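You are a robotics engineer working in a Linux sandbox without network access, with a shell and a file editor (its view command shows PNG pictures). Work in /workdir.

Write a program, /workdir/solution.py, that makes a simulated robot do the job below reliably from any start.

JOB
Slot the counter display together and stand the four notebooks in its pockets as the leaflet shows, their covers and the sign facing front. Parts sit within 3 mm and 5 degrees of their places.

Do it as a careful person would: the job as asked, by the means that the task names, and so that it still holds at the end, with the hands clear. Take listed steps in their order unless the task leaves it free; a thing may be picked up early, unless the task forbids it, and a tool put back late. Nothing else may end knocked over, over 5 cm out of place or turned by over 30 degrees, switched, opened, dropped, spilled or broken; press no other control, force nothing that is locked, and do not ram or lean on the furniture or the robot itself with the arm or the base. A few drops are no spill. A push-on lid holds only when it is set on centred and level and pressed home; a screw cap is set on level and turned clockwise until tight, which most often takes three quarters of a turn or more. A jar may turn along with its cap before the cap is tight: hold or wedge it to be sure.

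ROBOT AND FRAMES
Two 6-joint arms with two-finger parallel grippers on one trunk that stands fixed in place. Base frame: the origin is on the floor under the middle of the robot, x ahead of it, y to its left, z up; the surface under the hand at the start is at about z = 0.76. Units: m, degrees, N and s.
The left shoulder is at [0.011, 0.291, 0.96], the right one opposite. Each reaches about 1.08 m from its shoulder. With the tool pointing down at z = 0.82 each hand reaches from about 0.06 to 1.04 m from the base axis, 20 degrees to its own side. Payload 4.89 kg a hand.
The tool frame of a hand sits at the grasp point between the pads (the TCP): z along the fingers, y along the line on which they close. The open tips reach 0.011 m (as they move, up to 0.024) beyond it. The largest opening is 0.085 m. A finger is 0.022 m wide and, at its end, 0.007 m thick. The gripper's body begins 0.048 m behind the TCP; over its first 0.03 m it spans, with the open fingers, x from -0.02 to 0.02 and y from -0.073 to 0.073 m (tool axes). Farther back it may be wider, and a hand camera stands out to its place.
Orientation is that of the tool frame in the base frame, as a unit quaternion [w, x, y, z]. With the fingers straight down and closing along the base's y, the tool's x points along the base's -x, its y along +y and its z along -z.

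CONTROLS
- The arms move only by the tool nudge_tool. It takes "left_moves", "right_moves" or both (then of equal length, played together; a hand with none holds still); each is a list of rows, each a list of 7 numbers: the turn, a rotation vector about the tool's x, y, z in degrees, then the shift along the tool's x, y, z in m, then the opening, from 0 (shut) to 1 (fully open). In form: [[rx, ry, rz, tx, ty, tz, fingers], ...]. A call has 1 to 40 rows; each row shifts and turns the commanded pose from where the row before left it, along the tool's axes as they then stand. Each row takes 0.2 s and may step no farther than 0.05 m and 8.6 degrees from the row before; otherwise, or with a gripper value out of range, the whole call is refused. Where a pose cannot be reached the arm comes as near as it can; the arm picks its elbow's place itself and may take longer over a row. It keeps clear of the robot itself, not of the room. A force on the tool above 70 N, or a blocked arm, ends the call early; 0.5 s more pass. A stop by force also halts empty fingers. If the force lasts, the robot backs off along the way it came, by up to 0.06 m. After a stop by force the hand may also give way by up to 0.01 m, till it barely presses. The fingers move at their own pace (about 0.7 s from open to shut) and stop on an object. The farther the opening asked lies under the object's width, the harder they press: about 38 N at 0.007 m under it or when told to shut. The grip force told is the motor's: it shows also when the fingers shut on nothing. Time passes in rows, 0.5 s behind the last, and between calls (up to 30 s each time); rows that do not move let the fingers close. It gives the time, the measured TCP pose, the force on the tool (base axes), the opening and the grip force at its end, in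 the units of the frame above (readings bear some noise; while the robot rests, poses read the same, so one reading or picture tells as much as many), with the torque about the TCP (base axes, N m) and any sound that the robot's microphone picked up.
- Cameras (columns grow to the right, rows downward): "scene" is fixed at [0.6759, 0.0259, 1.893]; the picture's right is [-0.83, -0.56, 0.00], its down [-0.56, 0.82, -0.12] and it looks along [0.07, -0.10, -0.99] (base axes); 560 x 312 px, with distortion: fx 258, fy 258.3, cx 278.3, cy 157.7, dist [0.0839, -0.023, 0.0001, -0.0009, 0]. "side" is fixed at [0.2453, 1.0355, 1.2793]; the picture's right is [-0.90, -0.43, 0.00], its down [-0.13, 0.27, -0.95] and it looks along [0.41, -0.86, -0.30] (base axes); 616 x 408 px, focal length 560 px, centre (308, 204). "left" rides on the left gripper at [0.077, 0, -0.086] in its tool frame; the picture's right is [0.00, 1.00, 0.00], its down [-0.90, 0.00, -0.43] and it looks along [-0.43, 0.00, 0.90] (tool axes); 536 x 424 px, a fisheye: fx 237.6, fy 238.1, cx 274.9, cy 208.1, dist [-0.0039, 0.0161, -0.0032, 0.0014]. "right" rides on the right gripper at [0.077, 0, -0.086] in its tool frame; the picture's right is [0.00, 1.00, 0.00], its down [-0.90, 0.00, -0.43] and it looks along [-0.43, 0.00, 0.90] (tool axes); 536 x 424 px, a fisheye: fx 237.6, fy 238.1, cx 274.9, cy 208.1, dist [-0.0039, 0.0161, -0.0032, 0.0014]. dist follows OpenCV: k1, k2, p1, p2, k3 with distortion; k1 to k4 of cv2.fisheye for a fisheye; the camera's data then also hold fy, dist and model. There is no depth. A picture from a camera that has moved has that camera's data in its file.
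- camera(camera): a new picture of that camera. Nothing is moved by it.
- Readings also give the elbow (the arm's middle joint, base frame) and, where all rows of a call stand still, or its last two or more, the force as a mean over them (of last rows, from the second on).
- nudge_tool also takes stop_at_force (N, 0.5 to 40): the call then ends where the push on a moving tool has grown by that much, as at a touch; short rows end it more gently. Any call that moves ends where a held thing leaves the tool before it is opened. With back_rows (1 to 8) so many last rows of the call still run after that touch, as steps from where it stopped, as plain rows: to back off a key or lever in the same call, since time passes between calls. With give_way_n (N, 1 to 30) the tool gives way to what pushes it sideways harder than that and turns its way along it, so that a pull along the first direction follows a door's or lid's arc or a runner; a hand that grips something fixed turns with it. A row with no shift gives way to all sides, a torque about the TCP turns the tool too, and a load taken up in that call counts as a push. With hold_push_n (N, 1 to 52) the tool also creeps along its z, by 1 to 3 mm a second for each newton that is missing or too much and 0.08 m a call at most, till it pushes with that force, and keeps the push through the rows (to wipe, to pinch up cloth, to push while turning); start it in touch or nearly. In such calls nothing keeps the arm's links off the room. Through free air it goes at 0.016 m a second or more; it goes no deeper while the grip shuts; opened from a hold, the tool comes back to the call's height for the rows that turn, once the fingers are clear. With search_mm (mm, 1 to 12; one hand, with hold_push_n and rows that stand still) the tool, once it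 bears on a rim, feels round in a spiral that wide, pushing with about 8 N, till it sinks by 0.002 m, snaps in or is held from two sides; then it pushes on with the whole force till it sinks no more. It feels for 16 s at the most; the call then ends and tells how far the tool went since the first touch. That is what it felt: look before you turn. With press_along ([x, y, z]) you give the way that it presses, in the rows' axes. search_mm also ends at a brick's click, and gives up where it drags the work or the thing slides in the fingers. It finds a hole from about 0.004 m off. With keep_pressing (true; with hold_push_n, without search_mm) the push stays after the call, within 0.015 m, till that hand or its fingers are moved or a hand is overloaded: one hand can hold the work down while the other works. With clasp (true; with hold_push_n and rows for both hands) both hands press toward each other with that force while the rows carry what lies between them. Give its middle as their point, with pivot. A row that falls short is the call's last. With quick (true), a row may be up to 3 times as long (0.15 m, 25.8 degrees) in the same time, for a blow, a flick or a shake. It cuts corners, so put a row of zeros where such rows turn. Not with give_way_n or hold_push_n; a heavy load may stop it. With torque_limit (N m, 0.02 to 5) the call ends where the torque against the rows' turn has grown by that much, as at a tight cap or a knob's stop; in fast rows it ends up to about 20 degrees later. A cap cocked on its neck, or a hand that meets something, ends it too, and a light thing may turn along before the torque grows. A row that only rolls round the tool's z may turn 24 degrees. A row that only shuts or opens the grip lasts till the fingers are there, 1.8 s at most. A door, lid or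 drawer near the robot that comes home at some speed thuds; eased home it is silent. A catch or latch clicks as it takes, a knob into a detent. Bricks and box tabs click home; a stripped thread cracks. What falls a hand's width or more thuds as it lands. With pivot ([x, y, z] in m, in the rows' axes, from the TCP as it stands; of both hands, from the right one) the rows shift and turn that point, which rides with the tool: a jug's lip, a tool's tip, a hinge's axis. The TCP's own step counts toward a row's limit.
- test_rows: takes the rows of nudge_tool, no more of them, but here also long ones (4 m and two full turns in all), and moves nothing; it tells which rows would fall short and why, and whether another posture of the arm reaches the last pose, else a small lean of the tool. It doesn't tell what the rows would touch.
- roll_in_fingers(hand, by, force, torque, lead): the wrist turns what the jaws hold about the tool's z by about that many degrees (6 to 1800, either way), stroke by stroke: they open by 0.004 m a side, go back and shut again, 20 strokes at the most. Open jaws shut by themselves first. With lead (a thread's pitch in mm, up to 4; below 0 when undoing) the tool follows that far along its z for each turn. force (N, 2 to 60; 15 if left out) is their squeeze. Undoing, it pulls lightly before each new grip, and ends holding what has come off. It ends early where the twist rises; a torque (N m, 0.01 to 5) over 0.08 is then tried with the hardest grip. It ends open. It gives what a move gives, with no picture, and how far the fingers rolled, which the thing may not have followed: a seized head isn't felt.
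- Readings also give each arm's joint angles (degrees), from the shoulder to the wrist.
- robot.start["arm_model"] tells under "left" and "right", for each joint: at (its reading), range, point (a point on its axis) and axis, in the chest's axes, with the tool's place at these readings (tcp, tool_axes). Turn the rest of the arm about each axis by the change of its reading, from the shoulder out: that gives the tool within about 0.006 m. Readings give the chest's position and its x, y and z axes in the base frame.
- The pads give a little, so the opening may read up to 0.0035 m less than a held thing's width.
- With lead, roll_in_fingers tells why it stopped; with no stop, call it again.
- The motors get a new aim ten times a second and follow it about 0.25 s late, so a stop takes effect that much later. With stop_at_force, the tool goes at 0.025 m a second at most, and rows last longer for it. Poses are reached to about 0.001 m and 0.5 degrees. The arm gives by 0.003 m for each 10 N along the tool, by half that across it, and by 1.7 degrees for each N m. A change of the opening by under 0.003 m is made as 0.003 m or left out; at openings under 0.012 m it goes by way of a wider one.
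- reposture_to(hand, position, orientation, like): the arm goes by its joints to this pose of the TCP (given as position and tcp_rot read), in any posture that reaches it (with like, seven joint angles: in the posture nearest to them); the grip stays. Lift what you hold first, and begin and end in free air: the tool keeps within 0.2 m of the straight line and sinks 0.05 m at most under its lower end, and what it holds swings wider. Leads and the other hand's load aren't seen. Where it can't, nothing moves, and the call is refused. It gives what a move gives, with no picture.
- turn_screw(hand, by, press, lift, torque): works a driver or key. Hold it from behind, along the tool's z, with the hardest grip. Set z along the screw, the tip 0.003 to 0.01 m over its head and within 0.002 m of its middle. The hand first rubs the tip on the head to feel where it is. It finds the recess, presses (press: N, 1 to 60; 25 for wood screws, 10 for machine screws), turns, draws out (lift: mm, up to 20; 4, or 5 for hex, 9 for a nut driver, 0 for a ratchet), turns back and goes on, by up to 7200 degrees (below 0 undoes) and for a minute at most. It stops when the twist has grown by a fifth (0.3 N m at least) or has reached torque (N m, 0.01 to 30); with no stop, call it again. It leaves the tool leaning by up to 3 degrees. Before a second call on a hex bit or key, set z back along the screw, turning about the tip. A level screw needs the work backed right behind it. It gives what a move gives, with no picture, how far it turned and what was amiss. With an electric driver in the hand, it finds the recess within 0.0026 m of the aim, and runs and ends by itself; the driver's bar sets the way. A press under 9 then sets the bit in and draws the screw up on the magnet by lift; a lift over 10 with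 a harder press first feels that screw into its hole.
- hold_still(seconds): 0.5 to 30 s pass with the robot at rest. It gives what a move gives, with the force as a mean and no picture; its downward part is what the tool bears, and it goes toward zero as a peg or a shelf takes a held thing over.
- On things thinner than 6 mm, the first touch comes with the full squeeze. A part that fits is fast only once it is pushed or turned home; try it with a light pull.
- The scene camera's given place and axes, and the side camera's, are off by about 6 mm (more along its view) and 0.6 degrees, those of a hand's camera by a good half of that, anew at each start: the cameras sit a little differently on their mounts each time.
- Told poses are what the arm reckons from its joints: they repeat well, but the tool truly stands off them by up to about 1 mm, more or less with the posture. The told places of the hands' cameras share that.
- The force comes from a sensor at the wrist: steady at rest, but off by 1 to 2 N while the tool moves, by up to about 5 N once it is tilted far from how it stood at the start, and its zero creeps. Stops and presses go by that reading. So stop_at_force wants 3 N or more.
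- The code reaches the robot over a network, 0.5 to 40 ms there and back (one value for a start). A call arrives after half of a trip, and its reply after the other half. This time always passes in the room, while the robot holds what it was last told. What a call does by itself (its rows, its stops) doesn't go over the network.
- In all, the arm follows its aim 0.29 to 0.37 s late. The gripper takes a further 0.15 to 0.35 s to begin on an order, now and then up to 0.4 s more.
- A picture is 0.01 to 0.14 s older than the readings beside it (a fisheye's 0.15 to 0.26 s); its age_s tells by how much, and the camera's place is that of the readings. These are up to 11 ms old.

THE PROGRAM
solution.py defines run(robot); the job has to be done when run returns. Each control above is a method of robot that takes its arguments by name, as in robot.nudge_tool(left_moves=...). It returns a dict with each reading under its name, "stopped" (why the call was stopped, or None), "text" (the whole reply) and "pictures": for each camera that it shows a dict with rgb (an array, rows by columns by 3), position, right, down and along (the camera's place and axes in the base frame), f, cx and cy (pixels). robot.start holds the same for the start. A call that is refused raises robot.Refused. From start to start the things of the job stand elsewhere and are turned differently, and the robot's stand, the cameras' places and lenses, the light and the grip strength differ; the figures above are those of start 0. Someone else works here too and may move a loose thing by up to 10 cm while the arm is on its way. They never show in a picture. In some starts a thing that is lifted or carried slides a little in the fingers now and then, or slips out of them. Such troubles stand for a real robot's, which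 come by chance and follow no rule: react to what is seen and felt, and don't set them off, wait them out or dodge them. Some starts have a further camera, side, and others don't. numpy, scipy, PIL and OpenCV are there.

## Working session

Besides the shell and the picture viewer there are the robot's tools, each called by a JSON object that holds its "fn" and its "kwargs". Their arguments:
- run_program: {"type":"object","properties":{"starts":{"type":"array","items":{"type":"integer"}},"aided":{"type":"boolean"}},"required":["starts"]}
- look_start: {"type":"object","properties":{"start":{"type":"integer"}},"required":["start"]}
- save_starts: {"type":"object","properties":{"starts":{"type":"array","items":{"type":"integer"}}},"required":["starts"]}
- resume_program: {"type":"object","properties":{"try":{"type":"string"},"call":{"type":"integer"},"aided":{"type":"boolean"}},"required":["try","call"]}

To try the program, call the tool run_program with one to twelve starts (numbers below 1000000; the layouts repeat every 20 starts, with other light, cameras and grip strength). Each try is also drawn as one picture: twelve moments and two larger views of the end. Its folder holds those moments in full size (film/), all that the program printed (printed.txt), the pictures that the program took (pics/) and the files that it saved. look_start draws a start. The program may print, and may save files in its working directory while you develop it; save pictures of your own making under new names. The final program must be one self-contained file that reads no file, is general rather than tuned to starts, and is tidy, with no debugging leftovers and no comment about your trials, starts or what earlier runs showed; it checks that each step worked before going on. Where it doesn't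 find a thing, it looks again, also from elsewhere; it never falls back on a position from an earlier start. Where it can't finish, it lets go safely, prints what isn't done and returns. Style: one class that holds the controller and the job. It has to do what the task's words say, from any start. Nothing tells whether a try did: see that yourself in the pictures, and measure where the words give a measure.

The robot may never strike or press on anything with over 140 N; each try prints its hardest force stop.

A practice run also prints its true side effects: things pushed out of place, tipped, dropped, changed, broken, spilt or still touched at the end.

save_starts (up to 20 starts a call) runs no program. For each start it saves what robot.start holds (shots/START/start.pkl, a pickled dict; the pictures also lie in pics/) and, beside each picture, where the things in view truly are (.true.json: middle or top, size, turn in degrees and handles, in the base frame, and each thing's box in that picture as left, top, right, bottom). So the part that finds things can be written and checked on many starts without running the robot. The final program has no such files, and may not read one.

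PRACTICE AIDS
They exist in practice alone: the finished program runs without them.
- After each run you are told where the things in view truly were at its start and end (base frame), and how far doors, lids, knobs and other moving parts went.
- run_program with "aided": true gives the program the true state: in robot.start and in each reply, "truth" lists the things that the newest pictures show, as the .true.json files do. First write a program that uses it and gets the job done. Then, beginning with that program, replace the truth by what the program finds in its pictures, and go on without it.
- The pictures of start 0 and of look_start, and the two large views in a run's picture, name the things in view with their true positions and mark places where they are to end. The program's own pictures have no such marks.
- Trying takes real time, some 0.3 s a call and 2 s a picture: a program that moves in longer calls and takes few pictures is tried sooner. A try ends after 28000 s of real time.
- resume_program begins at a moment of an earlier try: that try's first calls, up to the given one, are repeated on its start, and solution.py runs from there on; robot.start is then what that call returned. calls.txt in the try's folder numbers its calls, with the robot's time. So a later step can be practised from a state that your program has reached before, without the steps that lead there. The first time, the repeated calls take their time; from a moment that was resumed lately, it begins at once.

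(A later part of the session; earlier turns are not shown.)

```bash
cd /workdir && sed -n 1,400p src/e_job.py
```

```text
    def plan_detour(self, part):
        """A move within the part's rack that makes the part easier to take, if one is worth it."""
        best = Record(cost=self.plan_grasp(part, part.home).cost - DETOUR_COST, mover=None)
        if best.cost < 0 or part.on is self.base:
            return best
        neighbours = family(part.on, self.bodies)[1:]
        free = [seat for seat in part.on.seats if all(other.seat is not seat for other in neighbours)]
        for mover in neighbours if free else ():
            cost = self.plan_grasp(mover, free[0]).cost
            before = mover.seat, mover.pose
            mover.seat, mover.pose = free[0], part.on.pose @ free[0].pose
            cost += self.plan_grasp(part, part.home).cost
            mover.seat, mover.pose = before
            if cost < best.cost:
                best = Record(cost=cost, mover=mover, seat=free[0])
        return best

    # ------------------------------------------------------------ taking a part

    def post_watch(self, hand, seat):
        """Bring the other hand to where it sees the held part's face as the part enters the seat.

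        A tall part is watched from further off and more squarely."""
        hold, goal, watcher = self.held[hand], seat.on.pose @ seat.pose, OTHER[hand]
        tools = self.sweep(hold.part, goal, inverse(hold.pose), seat.hover)[[0, 3, 6]]
        others = np.concatenate([self.robot_balls(hand, tool) for tool in tools])
        extra = max(0.0, 1.5 * hold.part.shape.high[2] - 0.23)

        def cost(tools, outward, distances):
            return (2 * np.abs(outward[:, 2] - 0.55 + 2 * extra) + 4 * np.abs(distances - 0.23 - extra)
                    + 3 * np.maximum(0, 0.7 - np.abs(outward @ goal[:3, 1])) + 0.3 * turned(tools, DOWN))

        target = goal[:3, 3] + UP * (seat.mouth + 0.01 + extra)
        tools = list(islice(self.viewpoints(watcher, target, cost, others), 60))
        costs = [vagueness(self.imagine(watcher, tool), hold.part, self.bodies) * (1 + rank / 120)
                 for rank, tool in enumerate(tools)]
        self.go_to_first(watcher, (tools[index] for index in np.argsort(costs)))

    def approach(self, part, seat):
        """Bring a hand before the part, following the part if it has been moved; give the plan."""
        for _ in range(5):
            plan = self.plan_grasp(part, seat)
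            if not plan.hand:
                raise RuntimeError(f"no hand can take the {part.name}")
            hand, planned = plan.hand, part.pose
            tool = planned @ plan.grasp
            self.park(OTHER[hand])
            view = self.look_at(hand, tool[:3, 3] - 0.03 * UP, tool, 0.28)
            if not self.locate([view], part.on):
                self.seek(hand, part.on)
            if apart(planned, part.pose)[0] > 0.012:
                continue
            planned, above = part.pose, self.aim[hand]
            self.come_before(part, plan)
            if self.locate([self.look(hand)], part.on) and apart(planned, part.pose)[0] < 5 * MM:
                return plan
            self.travel(hand, above, stop_at_force=12)
        raise RuntimeError(f"the {part.name} is not where the hand can take it")

    def come_before(self, part, plan):
        self.set_fingers(plan.hand, plan.kind.opening)
        self.travel(plan.hand, part.pose @ self.stand_off(part, plan.grasp), stop_at_force=12)

    def seek(self, hand, body):
        """Look for the base or a rack from higher up and from other sides."""
        for yaw, lean in ((0, 0), (-40 * SIDE[hand], -20), (30 * SIDE[hand], -30)):
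            view = self.look_at(hand, body.pose[:3, 3], turn("z", yaw) @ turn("y", lean) @ DOWN, 0.34)
            if self.locate([view], body):
                return
        raise RuntimeError(f"the {body.name} is not to be found")

    def grip(self, part, plan):
        """Slide the open fingers onto the part before them and shut them."""
        hand, kind = plan.hand, plan.kind
        stand_off, tool = part.pose @ self.stand_off(part, plan.grasp), part.pose @ plan.grasp
        self.line(hand, stand_off, 0.006)
        part.on, unloaded = None, self.force(hand)
        blocked = self.line(hand, tool, 0.005, stop_at_force=6)
        if not blocked:
            if kind.sink:
                self.line(hand, tool @ shift(z=kind.sink), MM, stop_at_force=3)
            self.set_fingers(hand, 0.0)
        if blocked or not self.bears_on(hand, kind.width):
            self.set_fingers(hand, kind.opening)
            self.line(hand, stand_off, 0.01)
            raise RuntimeError(f"the fingers missed the {part.name}")
        grasp = inverse(part.pose) @ self.tool(hand) if kind.sink else plan.grasp
        self.held[hand] = Record(part=part, grasp=grasp, pose=inverse(grasp), width=kind.width,
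                                 final=plan.final, unloaded=unloaded)

    def lift(self, hand, rise, **options):
        self.line(hand, shift(z=rise) @ self.aim[hand], 0.004, **options)
        self.check_hold(hand)

    def pick(self, part, seat):
        """Take a part from its seat and lift it clear."""
        plan = self.approach(part, seat)
        self.grip(part, plan)
        self.lift(plan.hand, part.seat.hover)

    # ------------------------------------------------------------ setting a part

    def measure_hold(self, hand, seat):
        """Measure, with both cameras, how the held part stands to what it is to be set in.

        The part can only have slid in its own plane; across it the fit takes up the cameras' errors."""
        hold, holder = self.held[hand], seat.on
        part = hold.part
        views = own, watching = self.look(hand), self.look(OTHER[hand])
        self.check_hold(hand)
        if self.match(views, family(holder, self.bodies)) < FAIR_MATCH and not self.locate(views, holder):
            self.seek(OTHER[hand], holder)
            raise RuntimeError(f"the {holder.name} is not where it was")
        start = self.tool(hand) @ inverse(hold.grasp) @ to_pose(to_step(hold.grasp @ hold.pose) * IN_PLANE)
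        pivot, results = frame(inverse(hold.pose)[:3, 3]), []
        for searches in SLIDES:
            part.pose = start
            for steps in searches:
                search(views, part, self.bodies, steps, pivot, coarse=True)
            free = self.freedoms(holder) + [(part, spread((5, 0.5, 5), (0.3, 4, 0.3)), part.pose),
                                            (watching, spread(1.5, 0.3), np.eye(4))]
            refine(views, family(holder, self.bodies) + [part], self.bodies, free, (4, 3, 2, 1.5, 1.5))
            colours, edges = agreement([watching], [part], self.bodies, STILL)[:, 0]
            if part.support > 0.52 - 0.02 * len(self.poor_views) and edges > 0.33:
                results.append((part.support + colours + edges - 0.02 * len(searches), part.pose))
            if results and searches:
                break
        if not results:
            part.pose = start
            self.poor_views.append(watching)
            raise RuntimeError(f"the {part.name} does not show in the fingers")
        part.pose = max(results, key=lambda result: result[0])[1]
        hold.pose = inverse(self.tool(hand)) @ part.pose

    def check_grasp(self, hand, seat):
        """A part that has turned in the fingers may have to be taken anew."""
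        hold = self.held[hand]
        if apart(hold.grasp, inverse(hold.pose))[1] > 6:
            way = self.sweep(hold.part, seat.on.pose @ seat.pose, inverse(hold.pose), seat.hover)
            if self.strain(hand, way, hold.part, round(hold.width + LEAST_ROOM, 3)) == np.inf:
                hold.final = False
                raise RuntimeError(f"the {hold.part.name} has turned in the fingers")

    def offset(self, part, seat, height=0.0):
        """How far the ends of the part's foot are from their places: along, across and in height."""
        foot = np.outer((-1, 1), (part.shape.high[0], 0, 0))
        goal = seat.on.pose @ seat.pose @ shift(z=height)
        return np.abs(carry(inverse(goal) @ part.pose, foot) - foot).max(0)

    def height(self, part, seat):
        return (inverse(seat.on.pose @ seat.pose) @ part.pose)[2, 3]

    def over(self, hand, seat, height, aside=(0, 0)):
        """The tool pose that has the held part at a height over its seat."""
        return seat.on.pose @ seat.pose @ shift(*aside, height) @ inverse(self.held[hand].pose)

    def align(self, hand, seat):
        """Bring the held part just over the mouth of its seat."""
        part, height = self.held[hand].part, seat.mouth + 3 * MM
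        for _ in range(6):
            self.measure_hold(hand, seat)
            self.check_grasp(hand, seat)
            off = self.offset(part, seat, height)
            if np.all(off < (1.5 * MM, 1.0 * MM, 2.5 * MM)):
                return
            if np.hypot(*off[:2]) > 8 * MM:
                self.travel(hand, self.over(hand, seat, seat.hover))
            else:
                self.line(hand, self.over(hand, seat, height), 0.005, stop_at_force=6)
        if np.any(off > 3 * MM):
            raise RuntimeError(f"the {part.name} does not come over its place")

    def lower(self, hand, seat, level, force):
        """Let the held part down to a level in its seat, or till it bears that force."""
        part, start = self.held[hand].part, self.aim[hand]
        height = self.height(part, seat)
        levels = [height]
        while levels[-1] > level or len(levels) < 2:
            careful = levels[-1] > seat.mouth - 4 * MM or levels[-1] < 3 * MM
            levels.append(levels[-1] - (1 if careful else 2.5) * MM)
        self.send({hand: [shift(z=step - height) @ start for step in levels[1:]]}, stop_at_force=force)
        self.check_hold(hand)

    def enter(self, hand, seat):
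        """Bring the held part's foot into the mouth of its seat, feeling for it if need be."""
        part = self.held[hand].part
        self.lower(hand, seat, seat.mouth - 8 * MM, 4)
        if seat.narrow and self.height(part, seat) > seat.mouth - 2.5 * MM:
            down = [float(value) for value in -self.aim[hand][2, :3]]
            self.send({hand: [self.aim[hand]] * 2}, hold_push_n=10, search_mm=2.5, press_along=down)
            self.check_hold(hand)
        return self.height(part, seat) < seat.mouth - 2.5 * MM

    def sway_down(self, hand, seat):
        """Sway the held panel lengthwise as its slots come onto the cheeks, to catch one that leans."""
        part = self.held[hand].part
        rise = (CHEEK_SLOTS[part.name][1] + 1.5) * MM - self.height(part, seat)
        start, along = shift(z=rise) @ self.aim[hand], part.pose[:3, 0]
        if not self.line(hand, start, 0.0025, 0, stop_at_force=13):
            way = [frame(MM * (2.2 * np.sin(row * np.pi / 4) * along - 0.2 * row * UP)) @ start
                   for row in range(1, 25)]
            self.send({hand: way}, stop_at_force=13)

    def push_in(self, hand, seat):
        """Push the held part into a snug seat; tell whether it would stand there by itself."""
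        part = self.held[hand].part
        if part.name in ("low panel", "medium panel"):
            self.sway_down(hand, seat)
        self.lower(hand, seat, -2 * MM, 13)
        return self.height(part, seat) < seat.mouth - 8 * MM

    def get_past(self, hand, seat):
        """Step round the top of a wall that the held part has landed on."""
        part = self.held[hand].part
        landed = self.height(part, seat)
        for aside in np.array([(2.5, 0), (-2.5, 0), (0, 1.5), (0, -1.5)]) * MM:
            self.line(hand, self.over(hand, seat, landed + 7 * MM, aside), 0.003, stop_at_force=6)
            self.lower(hand, seat, landed - 11 * MM, 4)
            if self.height(part, seat) < landed - 8 * MM:
                return True
        return False

    def let_down(self, hand, seat):
        """Let the held part down onto the floor of a loose seat, in its middle."""
        part = self.held[hand].part
        for _ in range(3):
            self.lower(hand, seat, -8 * MM, 4)
            height = self.height(part, seat)
            if height < 6 * MM:
                if not seat.narrow and self.offset(part, seat)[:2].max() > 1.3 * MM:
                    self.line(hand, self.over(hand, seat, height + 0.3 * MM), MM, stop_at_force=4)
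                return True
            if seat.narrow or not self.get_past(hand, seat):
                break
        return False

    def raise_to(self, hand, seat, height):
        """Lift the held part straight up over its seat; tell whether something holds it back."""
        rise = max(0.0, height - self.height(self.held[hand].part, seat))
        return self.line(hand, shift(z=rise) @ self.aim[hand], 0.003, stop_at_force=4)

    def insert(self, hand, seat):
        """Bring the held part into a seat; where that fails, lift it clear again."""
        part, sink = self.held[hand].part, self.push_in if seat.corners else self.let_down
        self.travel(hand, self.over(hand, seat, seat.hover))
        self.post_watch(hand, seat)
        try:
            for _ in range(3):
                self.align(hand, seat)
                if self.enter(hand, seat) and sink(hand, seat):
                    return
                if self.raise_to(hand, seat, seat.mouth + 6 * MM) and seat.corners:
                    return
            raise RuntimeError(f"the {part.name} does not go into the {seat.on.name}")
        except self.troubles:
            if self.held[hand]:
                self.raise_to(hand, seat, seat.hover)
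            raise

    def let_go(self, hand):
        hold = self.held[hand]
        self.held[hand] = None
        self.set_fingers(hand, min(FULL_GAP, hold.width + LEAST_ROOM))
        away = self.aim[hand] @ inverse(hold.grasp) @ self.stand_off(hold.part, hold.grasp)
        if all(self.line(hand, away @ shift(z=-0.01), 0.005, 3, stop_at_force=force) for force in (4, 4, 8)):
            raise RuntimeError(f"the fingers do not come off the {hold.part.name}")

    def release(self, hand, seat):
        part = self.held[hand].part
        part.on, part.seat = seat.on, seat
        self.let_go(hand)

    def pressing_way(self, hand, part, corner, rise):
        """Free tool poses that bring the shut finger tips before, over and onto a part's corner.

        The hand leans only in the part's plane, so that it does not push the part over;
        an upright hand bears on the top edge beside the corner."""
        place = part.seat.on.pose @ part.seat.pose @ corner.place
        upright = frame(axes=inverse(part.seat.pose)[:3, :3])
        options = lattice((0, 12, 20, 28, 34, 40), (0, -3, -5), around(90, 30))
        tools = np.array([place @ shift(y=across * MM) @ turn("y", lean * corner.outward)
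                          @ shift(x=(0.04 * lean if lean else -20) * corner.outward * MM) @ upright
                          @ turn("z", -yaw * SIDE[hand]) @ DOWN @ shift(z=-finger_tip(0))
                          for lean, across, yaw in options])
        ways = np.array([shift(z=rise) @ tools @ shift(z=-0.03), shift(z=rise) @ tools, tools])
        joints, ease = solve_joints(self.arms[hand], np.concatenate(ways))
        room = self.clearances(hand, joints, 0.0, self.robot_balls(OTHER[hand]), part).min(1)
        room = np.where(ease > 15, room, 0).reshape(3, -1).min(0)
        if room.max() < 3 * MM:
            raise NoWay(f"the {hand} hand cannot press on the {part.name}")
        costs = np.abs(options - (12, 0, 10)) @ (1, 1, 0.1) + 8 * np.maximum(0, 7 - room / MM)
        return ways[:, np.where(room < 3 * MM, np.inf, costs).argmin()]

    def press(self, tools, push):
        """Aim off the tool poses by a push; give how far over its pose each hand comes to bear."""
        goals = {hand: frame(push) @ tool for hand, tool in tools.items()}
        if not self.lines(goals, 0.003, stop_at_force=40):
            self.aim.update(goals)
        return np.array([(inverse(tools[hand]) @ self.tool(hand))[2, 3] / tools[hand][2, 2]
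                         for hand in HANDS if hand in tools])

    def bear_down(self, tools):
        """Press ever harder till the hands are at their poses; tell whether they bear about there.

        Leaning cheeks wedge a panel with one end high; a push toward that end sets them upright."""
        aside = 0.0
        for depth in (0.009, 0.012, 0.015, 0.019):
            heights = self.press(tools, aside * self.base.pose[:3, 1] - depth * UP)
            if heights.max() < MM:
                break
            aside = np.clip(aside + heights[0] - heights[-1], -3 * MM, 3 * MM)
        return heights.min() > -5 * MM and heights.mean() < 2.5 * MM

    def press_home(self, part, first="left"):
        """Press a part straight down, a panel at both ends at once; tell whether it stands on the base."""
        rise, before, over, tools = max(0.0, self.height(part, part.seat)) + 0.018, {}, {}, {}
        corners = dict(zip(HANDS if len(part.seat.corners) == 2 else [first], part.seat.corners))
        for hand in sorted(corners, key=lambda hand: hand != first):
            before[hand], over[hand], tools[hand] = self.pressing_way(hand, part, corners[hand], rise)
            self.set_fingers(hand, 0.0)
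            self.travel(hand, before[hand])
        home = not self.lines(over, 0.005, stop_at_force=5) and self.bear_down(tools)
        self.lines(over, 0.005, 0)
        self.lines(before, 0.01)
        part.pose = part.seat.on.pose @ part.seat.pose
        return home

    def seated(self, views, part):
        """Whether the views show the part in its seat; where they show it at all, it is fitted to them."""
        seat, holder = part.seat, part.seat.on
        part.pose = holder.pose @ seat.pose
        search(views, part, self.bodies, leans(7), shift(z=0.01))
        free = [entry for entry in self.freedoms(holder) if entry[0] is not part]
        free.append((part, spread((2, 2, 1), (3, 1, 2)), seat.pose))
        free += [(view, spread(1.5, 0.3), np.eye(4)) for view in views[1:]]
        self.fit(views, holder, free, (4, 3, 2, 1.5))
        if part.support > 0.5:
            return self.rests_in(part, seat)
        part.pose = holder.pose @ seat.pose
        return False

    def unseated(self, hand, parts):
        """Those of the parts of one holder that none of several views shows in their seats."""
        holder, views = parts[0].seat.on, []
        self.park(OTHER[hand])
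        for yaw in (-35, 10, -65):
            target = np.mean([(holder.pose @ part.seat.pose @ part.middle)[:3, 3] for part in parts], 0)
            wish = turn("z", yaw * SIDE[hand]) @ turn("y", -25) @ DOWN
            views.append(self.look_at(hand, target + 0.02 * UP, wish, max(0.28, 1.5 * parts[0].shape.high[2])))
            if self.locate(views[-1:], holder):
                parts = [part for part in parts if not self.seated(views[-1:], part)]
            if not parts:
                break
            self.poor_views.append(views[-1])
        return [part for part in parts if not self.seated(views, part)]

    def straighten(self, part):
        """Draw the top of a part that leans in a wide seat back over its foot; tell whether that was done."""
        top, front = carry(part.pose, (0, 0, part.shape.high[2])), -part.pose[:3, 1] * (1, 1, 0)
        step = front * (front @ (part.pose[:3, 3] - top))
        if part.seat.narrow or np.linalg.norm(step) < 4 * MM or self.offset(part, part.seat).max() > 4 * MM:
            return False
        plan = self.plan_drag(part, step, [(top + aside * MM * front, 2 * MM, aside / 10) for aside in range(0, 13, 2)])
        if plan:
            self.drag(plan)
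            part.pose = part.seat.on.pose @ part.seat.pose
        return bool(plan)

    def stand_up(self, hand, parts):
        """Set upright those of the parts that lean in their seats; give those that are not in place then."""
        for tries_left in (2, 1, 0):
            astray = self.unseated(hand, parts)
            if not (tries_left and [part for part in parts if self.straighten(part)]):
                return astray

    # ------------------------------------------------------------ taking up a fallen part

    def trace(self, part):
        """Find a part that has left the fingers: first near where it was last, then further off."""
        last = np.r_[(part.pose @ part.middle)[:2, 3], self.table]
        self.bodies = self.besides(part)
        for hand in HANDS:
            if self.aim[hand][2, 3] < self.table + 0.26:
                self.line(hand, shift(z=0.08) @ self.aim[hand], 0.008, stop_at_force=8)
        for aside in ((0, 0, 0), (-0.15, 0, 0), (0.05, -0.2, 0), (0.05, 0.2, 0)):
            spot, views = last + aside, []
            for hand, yaw, lean in (("right", 0, 15), ("right", 80, -15), ("left", -80, -15), ("left", 0, -25)):
                self.park(OTHER[hand])
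                wish = turn("z", yaw) @ turn("y", lean) @ DOWN
                views.append(self.look_at(hand, spot + 0.05 * UP, wish, 0.34))
            for holder in [self.base] + self.racks:
                if np.linalg.norm(holder.pose[:3, 3] - spot) < 0.3:
                    self.locate(views, holder)
            if self.hunt(views, part, spot):
                return
        raise NoWay(f"the {part.name} is lost")

    def take(self, part, plan):
        """Grip a part that is in no seat, after a close look at it."""
```

```bash
cd /workdir && sed -n 400,814p src/e_job.py
```

```text
        """Grip a part that is in no seat, after a close look at it."""
        self.come_before(part, plan)
        near = [hand for hand in HANDS if apart(self.aim[hand], PARKED[hand])[0] > 0.01]
        self.sight([self.look(hand) for hand in near], part)
        self.grip(part, plan)

    def arms_apart(self, ways, gaps, part):
        """The least distance between the arms, and from each to all but the part, on their ways."""
        room, balls = np.inf, {}
        for hand, tools in ways.items():
            joints, ease = solve_joints(self.arms[hand], tools)
            if ease.min() < 12:
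                return -1.0
            balls[hand] = np.concatenate([placed(tools, gripper_balls(gaps[hand])),
                                          forward(self.arms[hand], joints)[1]], 1)
            room = min([room] + [body_clearance(balls[hand], body).min() for body in self.besides(part)])
        return min([room] + [ball_clearance(left, right) / 2 for left, right in zip(*balls.values())])

    def strain(self, hand, way, part, gap=0.0):
        """How awkward it is for a hand to go through tool poses at a part; inf if it cannot."""
        joints, ease = solve_joints(self.arms[hand], way)
        room = self.clearances(hand, joints, gap, NOWHERE, part)[:, :-2].min() if ease.min() > 15 else 0
        if room < 4 * MM:
            return np.inf
        return max(0, 35 - ease.min()) / 25 + 0.03 * np.max(joints[:, 5] ** 2) + 30 * max(0, 0.02 - room)

    def table_room(self, points):
        """How far a set of points, or each of a stack, is inside the working space round the base."""
        x, y, _ = np.moveaxis(carry(inverse(self.base.pose), points), -1, 0)
        return np.minimum(np.minimum(x + 0.42, 0.3 - x), 0.5 - np.abs(y)).min(-1)

    def tippings(self, part):
        """The ways in which a lying part is free to swing up about an edge that rests on the table.

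        Each has the hinge (x across the part), the last pose, the path and the outward directions of the
        far edge, and the heights of a finger tip that goes down with the near edge to keep it on the table."""
        half, centre = (part.shape.high - part.shape.low) / 2, part.pose @ part.middle
        for spin in (0, 90, 180, 270):
            length, breadth = half[[0, 2]] if spin % 180 == 0 else half[[2, 0]]
            foot = centre @ turn("y", spin) @ turn("x", -90 * np.sign(centre[2, 1])) @ shift(-length, 0, -half[1])
            ends = carry(foot, [(0, breadth, 0), (0, -breadth, 0)])
            if np.abs(ends[:, 2] - self.table).max() > 4 * MM or self.table_room(ends) < 0:
                continue
            hinge = shift(*foot[:2, 3], self.table) @ turn("z", np.arctan2(foot[1, 0], foot[0, 0]) / DEG)
            angles = np.linspace(np.arcsin(foot[2, 0]), TIPPED * DEG, ARC_STEPS)
            rising = np.array([hinge @ shift(part.thickness * np.sin(angle)) @ turn("y", -angle / DEG)
                               for angle in angles])
            poses = rising @ inverse(foot) @ part.pose
            balls = placed(poses[4::4], plate_balls(part.shape, MM))
            if min(body_clearance(balls, body).min() for body in self.besides(part)) > 0:
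                path = [frame(point, hinge[:3, :3]) for point in (rising @ shift(2 * length, 0, 2 * MM))[:, :3, 3]]
                yield Record(hinge=hinge, shape=part.shape, pose=poses[-1], cost=2 * abs(length - 0.07),
                             path=np.array(path), outward=rising[:, :3, 0],
                             heights=np.maximum(0, part.thickness * np.cos(angles) - 3.5 * MM))

    def plan_tipping(self, part, seat):
        """How one hand can stop an edge of a lying part while the other raises it by the opposite one."""
        plans, palm = [], gripper_balls(0.0)[gripper_balls(0.0)[:, 2] < -0.01]
        for tipping in self.tippings(part):
            stops, pushes = [], []
            places = np.array([tipping.hinge @ shift(z=height) for height in tipping.heights])
            for lean, tilt, yaw in lattice((12, 16, 20), around(40, 20), around(180, 45)[1:]):
                stop, push = (tip_poses(lean, tilt, yaw, toward) for toward in (1, -1))
                if stop is not None and body_clearance(placed(places[-1] @ stop[-1], palm), tipping) > 2 * MM:
                    stops.append((lean / 20 + abs(tilt) / 12 + (yaw % 180 > 0), places @ stop))
                if push is not None:
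                    pushes.append((lean / 100 + abs(tilt) / 10 + 0.4 * np.sin(yaw * DEG) ** 4, tipping.path @ push))
            for hand in HANDS:
                stopping = [(cost + self.strain(hand, way[::16], part), way) for cost, way in stops]
                pushing = [(cost + self.strain(OTHER[hand], way[::8], part), way) for cost, way in pushes]
                plans += [Record(cost=tipping.cost + first + second, hand=hand, stop=stop, push=push, tipping=tipping)
                          for (first, stop), (second, push) in product(stopping, pushing) if first + second < np.inf]
        tried = []
        for plan in sorted(plans, key=lambda plan: plan.cost):
            hand, pusher, tipped = plan.hand, OTHER[plan.hand], plan.tipping.pose
            if sum(plan.tipping is other.tipping and hand == other.hand for other in tried) > 1:
                continue
            if self.arms_apart({hand: plan.stop[::4], pusher: plan.push[::4]},
                               dict.fromkeys(HANDS, 0.0), part) < 5 * MM:
                continue
            tried.append(plan)

            def fits(_, grasp):
                ways = {hand: self.sweep(part, tipped, grasp, 0)[:4], pusher: plan.push[[-1] * 4]}
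                return self.arms_apart(ways, {hand: part.faces.opening, pusher: 0.0}, part) > 4 * MM

            beside = placed(inverse(tipped), self.robot_balls(pusher, plan.push[-1], 0.0))
            plan.grip = self.plan_grasp(part, seat, tipped, hands=[hand], beside=beside, fits=fits)
            if plan.grip.hand:
                return plan
        return None

    def touch_down(self, hand, tool, clear):
        """Lower the shut fingers to a pose, or till they just clear the table where it is that near."""
        self.set_fingers(hand, 0.0)
        self.travel(hand, shift(z=0.025) @ tool, stop_at_force=12)
        if self.line(hand, shift(z=7 * MM) @ tool, 0.004, 0, stop_at_force=4):
            raise RuntimeError(f"the {hand} hand touches something too early")
        touched = self.line(hand, shift(z=-5 * MM) @ tool, MM, stop_at_force=3)
        self.line(hand, shift(z=clear) @ self.aim[hand] if touched else tool)

    def tip_up(self, part, plan):
        """Raise a lying part onto an edge with both hands, and grip it with the one that stopped it."""
        hand, pusher, along = plan.hand, OTHER[plan.hand], plan.tipping.hinge[:3, 0]
        self.park(pusher)
        self.touch_down(hand, frame(-4 * MM * along) @ plan.stop[0], plan.tipping.heights[0])
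        self.touch_down(pusher, frame(4 * MM * along) @ plan.push[0], MM)
        if not self.line(pusher, frame(-0.022 * along) @ self.aim[pusher], MM, stop_at_force=4):
            raise RuntimeError(f"the fingers pass the edge of the {part.name}")
        slid, set_off = (frame((self.tool(one) - way[0])[:3, 3])
                         for one, way in ((pusher, plan.push), (hand, plan.stop)))
        depth, rest, outward = 6 * MM, self.force(pusher), plan.tipping.outward
        for first, last in ((0, 0), (0, 12), (12, 22), (22, 32)):
            steps = np.minimum(np.arange(first + 2, last + 5, 2), last)
            paths = {pusher: [frame(-depth * outward[step]) @ slid @ plan.push[step] for step in steps],
                     hand: list(set_off @ plan.stop[steps])}
            if self.send(paths):
                raise RuntimeError(f"the {part.name} does not swing up")
            self.aim.update({one: path[-1] for one, path in paths.items()})
            push = (self.force(pusher) - rest) @ outward[last]
            depth = max(4.5 * MM, depth + 0.3 * (9 - push) * MM)
        part.pose, part.play = shift(*slid[:2, 3]) @ plan.tipping.pose, FREE_PLAY
        if abs(plan.tipping.hinge[:3, 1] @ self.aim[hand][:3, 1]) > 0.98:
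            self.set_fingers(hand, part.faces.opening)
        back = frame(2 * MM * UP - 0.012 * along) @ self.aim[hand]
        self.send({hand: [between(self.aim[hand], back, 0.5), back, back, shift(z=0.015) @ back]})
        self.take(part, plan.grip)
        self.line(pusher, shift(z=0.03) @ self.aim[pusher], 0.005)
        self.park(pusher)

    def escapes(self, part):
        """Shifts over the table to places with more room and in better reach of both hands, the best
        first; each with the first straight stretch of a free way there."""
        steps = np.r_[[(0, 0, 0)], lattice(around(0.4, 0.01), around(0.4, 0.01), [0]) + (MM, 0, 0)]
        balls, room = placed(part.pose, plate_balls(part.shape, 0)), []
        for some in np.array_split(steps, 8):
            moved = balls + np.insert(some, 3, 0, 1)[:, None]
            room += list(np.min([body_clearance(moved, body, 0.1) for body in self.besides(part)]
                                + [self.table_room(moved[..., :3]) + 0.02], 0))
        free = np.r_[True, room[1:] > np.clip(room[0], 0, 4 * MM) - 1.5 * MM]
        steps, room, places = steps[free], np.array(room)[free], KDTree(steps[free])
        lengths, previous = dijkstra(places.sparse_distance_matrix(places, 0.015), indices=0,
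                                     return_predecessors=True)
        reach = cdist(steps + (part.pose @ part.middle)[:3, 3], [arm.points[0] for arm in self.arms.values()])
        merits = room - 0.4 * np.maximum(0.8, reach.max(1)) - 0.05 * lengths
        merits -= merits[0]
        while np.isfinite(merits.max()):
            goal = corner = merits.argmax()
            while places.query(np.linspace(0, steps[corner], 80))[0].max() > 7.1 * MM:
                corner = previous[corner]
            yield Record(whole=steps[goal], first=steps[corner], merit=merits[goal])
            merits[np.linalg.norm(steps - steps[goal], axis=1) < 0.03] = -np.inf

    def can_take(self, part, seat, step):
        """Whether a lying part could be taken up after a shift."""
        before, part.pose = part.pose, frame(step) @ part.pose
        found = self.choose_grasp(part, part.edges, [(part.pose, LIFT)]).hand or self.plan_tipping(part, seat)
        part.pose = before
        return bool(found)

    def finger_spots(self, part, heading):
        """Where finger tips can move a part along: on its highest spots, pressing, or behind its rim.

        Gives the spot, how far to press there, and a cost."""
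        skin, centre = carry(part.pose, part.shape.skin[:, 0]), (part.pose @ part.middle)[:3, 3]
        top = skin[skin[:, 2] > skin[:, 2].max() - 1.5 * MM]
        for aside in lattice(around(0.03, 0.03), around(0.03, 0.03), [0]):
            spot = top[np.linalg.norm(top - centre - aside, axis=1).argmin()]
            yield spot, 4 * MM, 8 * np.linalg.norm(spot - centre)
        normals = part.shape.skin[:, 1] @ part.pose[:3, :3].T
        behind = (skin + 0.018 * unit(normals * (1, 1, 0)) - 8 * MM * UP)[normals @ heading < -0.75]
        behind[:, 2] = np.maximum(behind[:, 2], self.table)
        behind = behind[body_clearance(np.insert(behind + 4 * MM * UP, 3, 0.013, 1)[:, None], part) > 0]
        for spot in behind[::1 + len(behind) // 12]:
            yield spot, -MM, 0.5 + 15 * abs((spot - centre) @ np.cross(UP, heading))

    def plan_drag(self, part, step, spots):
        """A hand and a tool pose whose shut fingers can move a part by a step from one of the spots; or None."""
        tools = [turn("y", -lean) @ turn("x", tilt) @ turn("z", yaw) @ DOWN @ shift(z=-finger_tip(0))
                 for lean, tilt, yaw in lattice((0, 15, 30), (0, -20, 20), around(90, 45))]
        tools = [shift(z=-carry(tool, TIP_CORNERS)[:, 2].min()) @ tool for tool in tools]
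        best = Record(cost=np.inf)
        for spot, press, cost in spots:
            line = np.linspace(spot, spot + step, 8)
            tips = np.insert(line + 9 * MM * UP, 3, 9 * MM, 1)
            if min(body_clearance(tips, body) for body in self.besides(part)) < 4 * MM:
                continue
            for tool, hand in product(tools, HANDS):
                total = cost + np.arccos(-tool[2, 2])
                if total < best.cost:
                    total += self.strain(hand, np.array([frame(point) @ tool for point in line]), part)
                if total < best.cost:
                    best = Record(cost=total, hand=hand, start=frame(spot) @ tool, step=step, press=press)
        return best if best.cost < np.inf else None

    def plan_slide(self, part, seat):
        """A drag toward where a lying part can be taken up, else to where it has more room; or None."""
        escapes = list(islice(self.escapes(part), 24)) if abs(part.pose[2, 1]) > 0.25 else []
        steps = chain((escape.first for escape in escapes if self.can_take(part, seat, escape.whole)),
                      (escape.first for escape in escapes if escape.merit > 5 * MM))
        plans = (self.plan_drag(part, step, self.finger_spots(part, unit(step))) for step in steps)
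        return next(filter(None, plans), None)

    def drag(self, plan):
        """Move a part with the finger tips; they leave it slowly, so as not to flick it."""
        hand, shares = plan.hand, np.clip(np.linspace(-0.1, 1.1, 36), 0, 1)
        self.park(OTHER[hand])
        self.touch_down(hand, plan.start, 0.0)
        way = [frame(share * plan.step - plan.press * UP) @ self.aim[hand] for share in shares]
        self.send({hand: way}, stop_at_force=25 if plan.press > 0 else 6)
        for rise, step in ((plan.press + 2 * MM, 0.25 * MM), (0.04, 0.005)):
            self.line(hand, shift(z=rise) @ self.aim[hand], step)

    def rests_in(self, part, seat):
        """Whether a part is in its place in a seat or, in a snug one, only needs pressing home."""
        distance, angle = apart(seat.on.pose @ seat.pose @ part.middle, part.pose @ part.middle)
        if seat is part.home and not seat.corners:
            return distance < 2.8 * MM and angle < 4.5
        limits = (4 * MM, 4 * MM, seat.mouth - 8 * MM) if seat.corners else (2.5 * MM, 3 * MM, 3 * MM)
        return np.all(self.offset(part, seat) < limits) and angle < 4

    def draw_out(self, hand, seat):
        """Lift a part that was taken up; one that brings more than its weight along is fast in the seat."""
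        start = self.aim[hand]
        self.lift(hand, 0.02, stop_at_force=8)
        if (self.held[hand].unloaded - self.force(hand))[2] < HEAVIEST_PART:
            self.lift(hand, LIFT - 0.02, stop_at_force=8)
        else:
            self.line(hand, start, 0.002, stop_at_force=8)
            self.release(hand, seat)

    def retrieve(self, part, seat):
        """Find a stray part and take it up, unless it rests in the seat or where it came from."""
        for _ in range(5):
            self.trace(part)
            for place in (seat, part.seat):
                if self.rests_in(part, place):
                    part.on, part.seat = place.on, place
                    return
            plan = self.plan_grasp(part, seat)
            if not plan.hand:
                plan = self.choose_grasp(part, part.edges, [(part.pose, LIFT)])
            if plan.hand:
                self.park(OTHER[plan.hand])
                self.take(part, plan)
            elif plan := self.plan_tipping(part, seat):
                self.tip_up(part, plan)
            elif plan := self.plan_slide(part, seat):
                self.drag(plan)
                part.pose = frame(plan.step) @ part.pose
                continue
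            else:
                break
            return self.draw_out(plan.hand, seat)
        raise NoWay(f"the {part.name} cannot be taken up")

    def meeting(self, part, hold, giver, grasp):
        """A pose of a held part in free air at which the other hand reaches a grasp; or None."""
        taker, angles = OTHER[giver], lattice(around(150, 30), around(90, 22.5), around(90, 22.5))
        tools = to_pose(np.c_[0 * angles, Rotation.from_euler("ZYX", angles, degrees=True).as_rotvec()]) @ DOWN
        poses = tools @ inverse(grasp)
        poses[:, :3, 3] += carry(self.base.pose, (-0.2, 0, 0.24)) - (poses @ part.middle)[:, :3, 3]
        costs = 0
        for hand, held in ((giver, inverse(hold.pose)), (taker, grasp)):
            joints, ease = solve_joints(self.arms[hand], poses @ held)
            costs = costs + np.where(ease > 20, np.maximum(0, 45 - ease) / 25 + 0.03 * joints[:, 5] ** 2, np.inf)
            costs += (poses @ held)[:, 2, 2] + np.maximum(0, SIDE[hand] * (poses @ held)[:, 1, 2])
        for index in np.argsort(costs)[:min(12, np.isfinite(costs).sum())]:
            giving, taking = (self.sweep(part, poses[index], held, 0)[[0, 2, 3]]
                              for held in (inverse(hold.pose), grasp))
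            ways = {giver: giving[[0, 0, 0, 1, 2]], taker: taking[[2, 1, 0, 0, 0]]}
            gaps = {giver: round(min(FULL_GAP, hold.width + LEAST_ROOM), 3), taker: part.faces.opening}
            if self.arms_apart(ways, gaps, part) > 4 * MM:
                return poses[index]
        return None

    def plan_hand_over(self, giver, seat):
        """A grasp for the other hand that serves in the seat; else one that leaves the part's top free."""
        hold, place = self.held[giver], seat.on.pose @ seat.pose
        part = hold.part
        beside = placed(inverse(hold.pose), gripper_balls(round(min(FULL_GAP, hold.width + LEAST_ROOM), 3)))

        def fits(_, grasp):
            return self.meeting(part, hold, giver, grasp) is not None

        for final, pose in ((True, place), (False, shift(-0.2, 0, 0.35) @ place @ turn("y", 180))):
            plan = self.choose_grasp(part, part.faces, [(pose, seat.hover)], [OTHER[giver]], beside, fits)
            if plan.hand:
                plan.final, plan.meeting = final, self.meeting(part, hold, giver, plan.grasp)
                return plan
        raise NoWay(f"the {part.name} cannot be passed on")

    def hand_over(self, giver, seat):
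        """Pass the held part to the other hand."""
        hold, plan = self.held[giver], self.plan_hand_over(giver, seat)
        part, tool = hold.part, plan.meeting @ plan.grasp
        self.park(plan.hand)
        self.travel(giver, plan.meeting @ inverse(hold.pose))

        def cost(tools, outward, distances):
            return turned(tools, tool) + 4 * np.abs(distances - 0.25) - 3 * np.abs(outward @ part.pose[:3, 1])

        middle, part.play = (part.pose @ part.middle)[:3, 3], FREE_PLAY
        self.go_to_first(plan.hand, self.viewpoints(plan.hand, middle, cost, self.robot_balls(giver)))
        views = [self.look(plan.hand), self.look(giver)]
        if not self.sight(views, part):
            self.poor_views.append(views[0])
            raise RuntimeError(f"the {part.name} does not show in the fingers")
        hold.pose = inverse(self.tool(giver)) @ part.pose
        self.take(part, plan)
        self.let_go(giver)
        self.park(giver)

    # ------------------------------------------------------------ the job

    def move(self, part, seat):
        """Take a part to a seat, from where the last attempt left it, and check that it stands there."""
        if not part.on and not self.holding():
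            self.retrieve(part, seat)
        if part.on and part.seat is not seat:
            self.pick(part, seat)
        for _ in range(3):
            if self.holding() and not self.held[self.holding()].final:
                self.hand_over(self.holding(), seat)
        hand = self.holding() or "right"
        if self.held[hand]:
            self.insert(hand, seat)
            self.release(hand, seat)
            if not seat.corners and self.seated([self.look(hand), self.look(OTHER[hand])], part):
                return
        self.park(OTHER[hand])
        sits = self.press_home(part, hand) if seat.corners else not self.stand_up(hand, [part])
        if not sits:
            part.on = None
            raise RuntimeError(f"the {part.name} does not sit right")

    def persist(self, step, *arguments):
        """Carry out a step, with further attempts if it fails."""
        self.poor_views = []
        for attempts_left in range(ATTEMPTS)[::-1]:
            try:
                return step(*arguments)
            except self.troubles as trouble:
                if not attempts_left:
                    raise
                print(f"{trouble}; trying again")

    def prepare(self):
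        """Find all things; till the leaflet is found, the room close behind the base is kept clear."""
        overviews = self.survey()
        self.leaflet.pose = self.base.pose @ shift(0.12)
        self.bodies.append(self.leaflet)
        left, right = (self.persist(self.calibrate, hand) for hand in HANDS)
        for rack in self.racks:
            self.locate(overviews, rack)
        self.find(overviews + left[1:3] + right[1:3], self.leaflet, carry(self.base.pose, (0.2, 0, 0)))
        self.locate(left + right, self.leaflet)

    def press_again(self, panel):
        panel.done = self.press_home(panel)
        if not panel.done:
            self.seek("right", self.base)
            raise RuntimeError(f"the {panel.name} does not sit right")

    def settle(self):
        """Press the panels home once more, since each that goes in may lift the others, and see
        that the notebooks still stand upright in their pockets."""
        for panel in self.panels[::-1]:
            self.persist(self.press_again, panel)
        for notebook in self.persist(self.stand_up, "right", self.notebooks):
            notebook.done = False

    def build(self):
        self.prepare()
        for part in self.parts:
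            if part.done:
                continue
            detour = self.plan_detour(part)
            if detour.mover:
                self.persist(self.move, detour.mover, detour.seat)
            self.persist(self.move, part, part.home)
            part.done = True
        self.settle()

    def put_down(self, hand):
        """Set the held part back where it came from, else on whatever is under it."""
        part = self.held[hand].part
        try:
            self.insert(hand, part.seat)
        except self.troubles:
            self.line(hand, shift(z=self.table - part.pose[2, 3]) @ self.aim[hand], 0.003, stop_at_force=4)
        if self.held[hand]:
            self.release(hand, part.seat)

    def withdraw(self):
        for hand in sorted(HANDS, key=lambda hand: not self.held[hand]):
            try:
                if self.held[hand]:
                    self.put_down(hand)
                self.park(hand)
            except self.troubles as trouble:
                print(trouble)

    def work(self):
        try:
            self.build()
        except self.troubles as trouble:
            print(f"Giving up: {trouble}.")
        self.withdraw()
        undone = [part.name for part in self.parts if not part.done]
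        print("Not in place: " + ", ".join(undone) if undone else "The display is complete.")


def run(robot):
    DisplayBuilder(robot).work()
```

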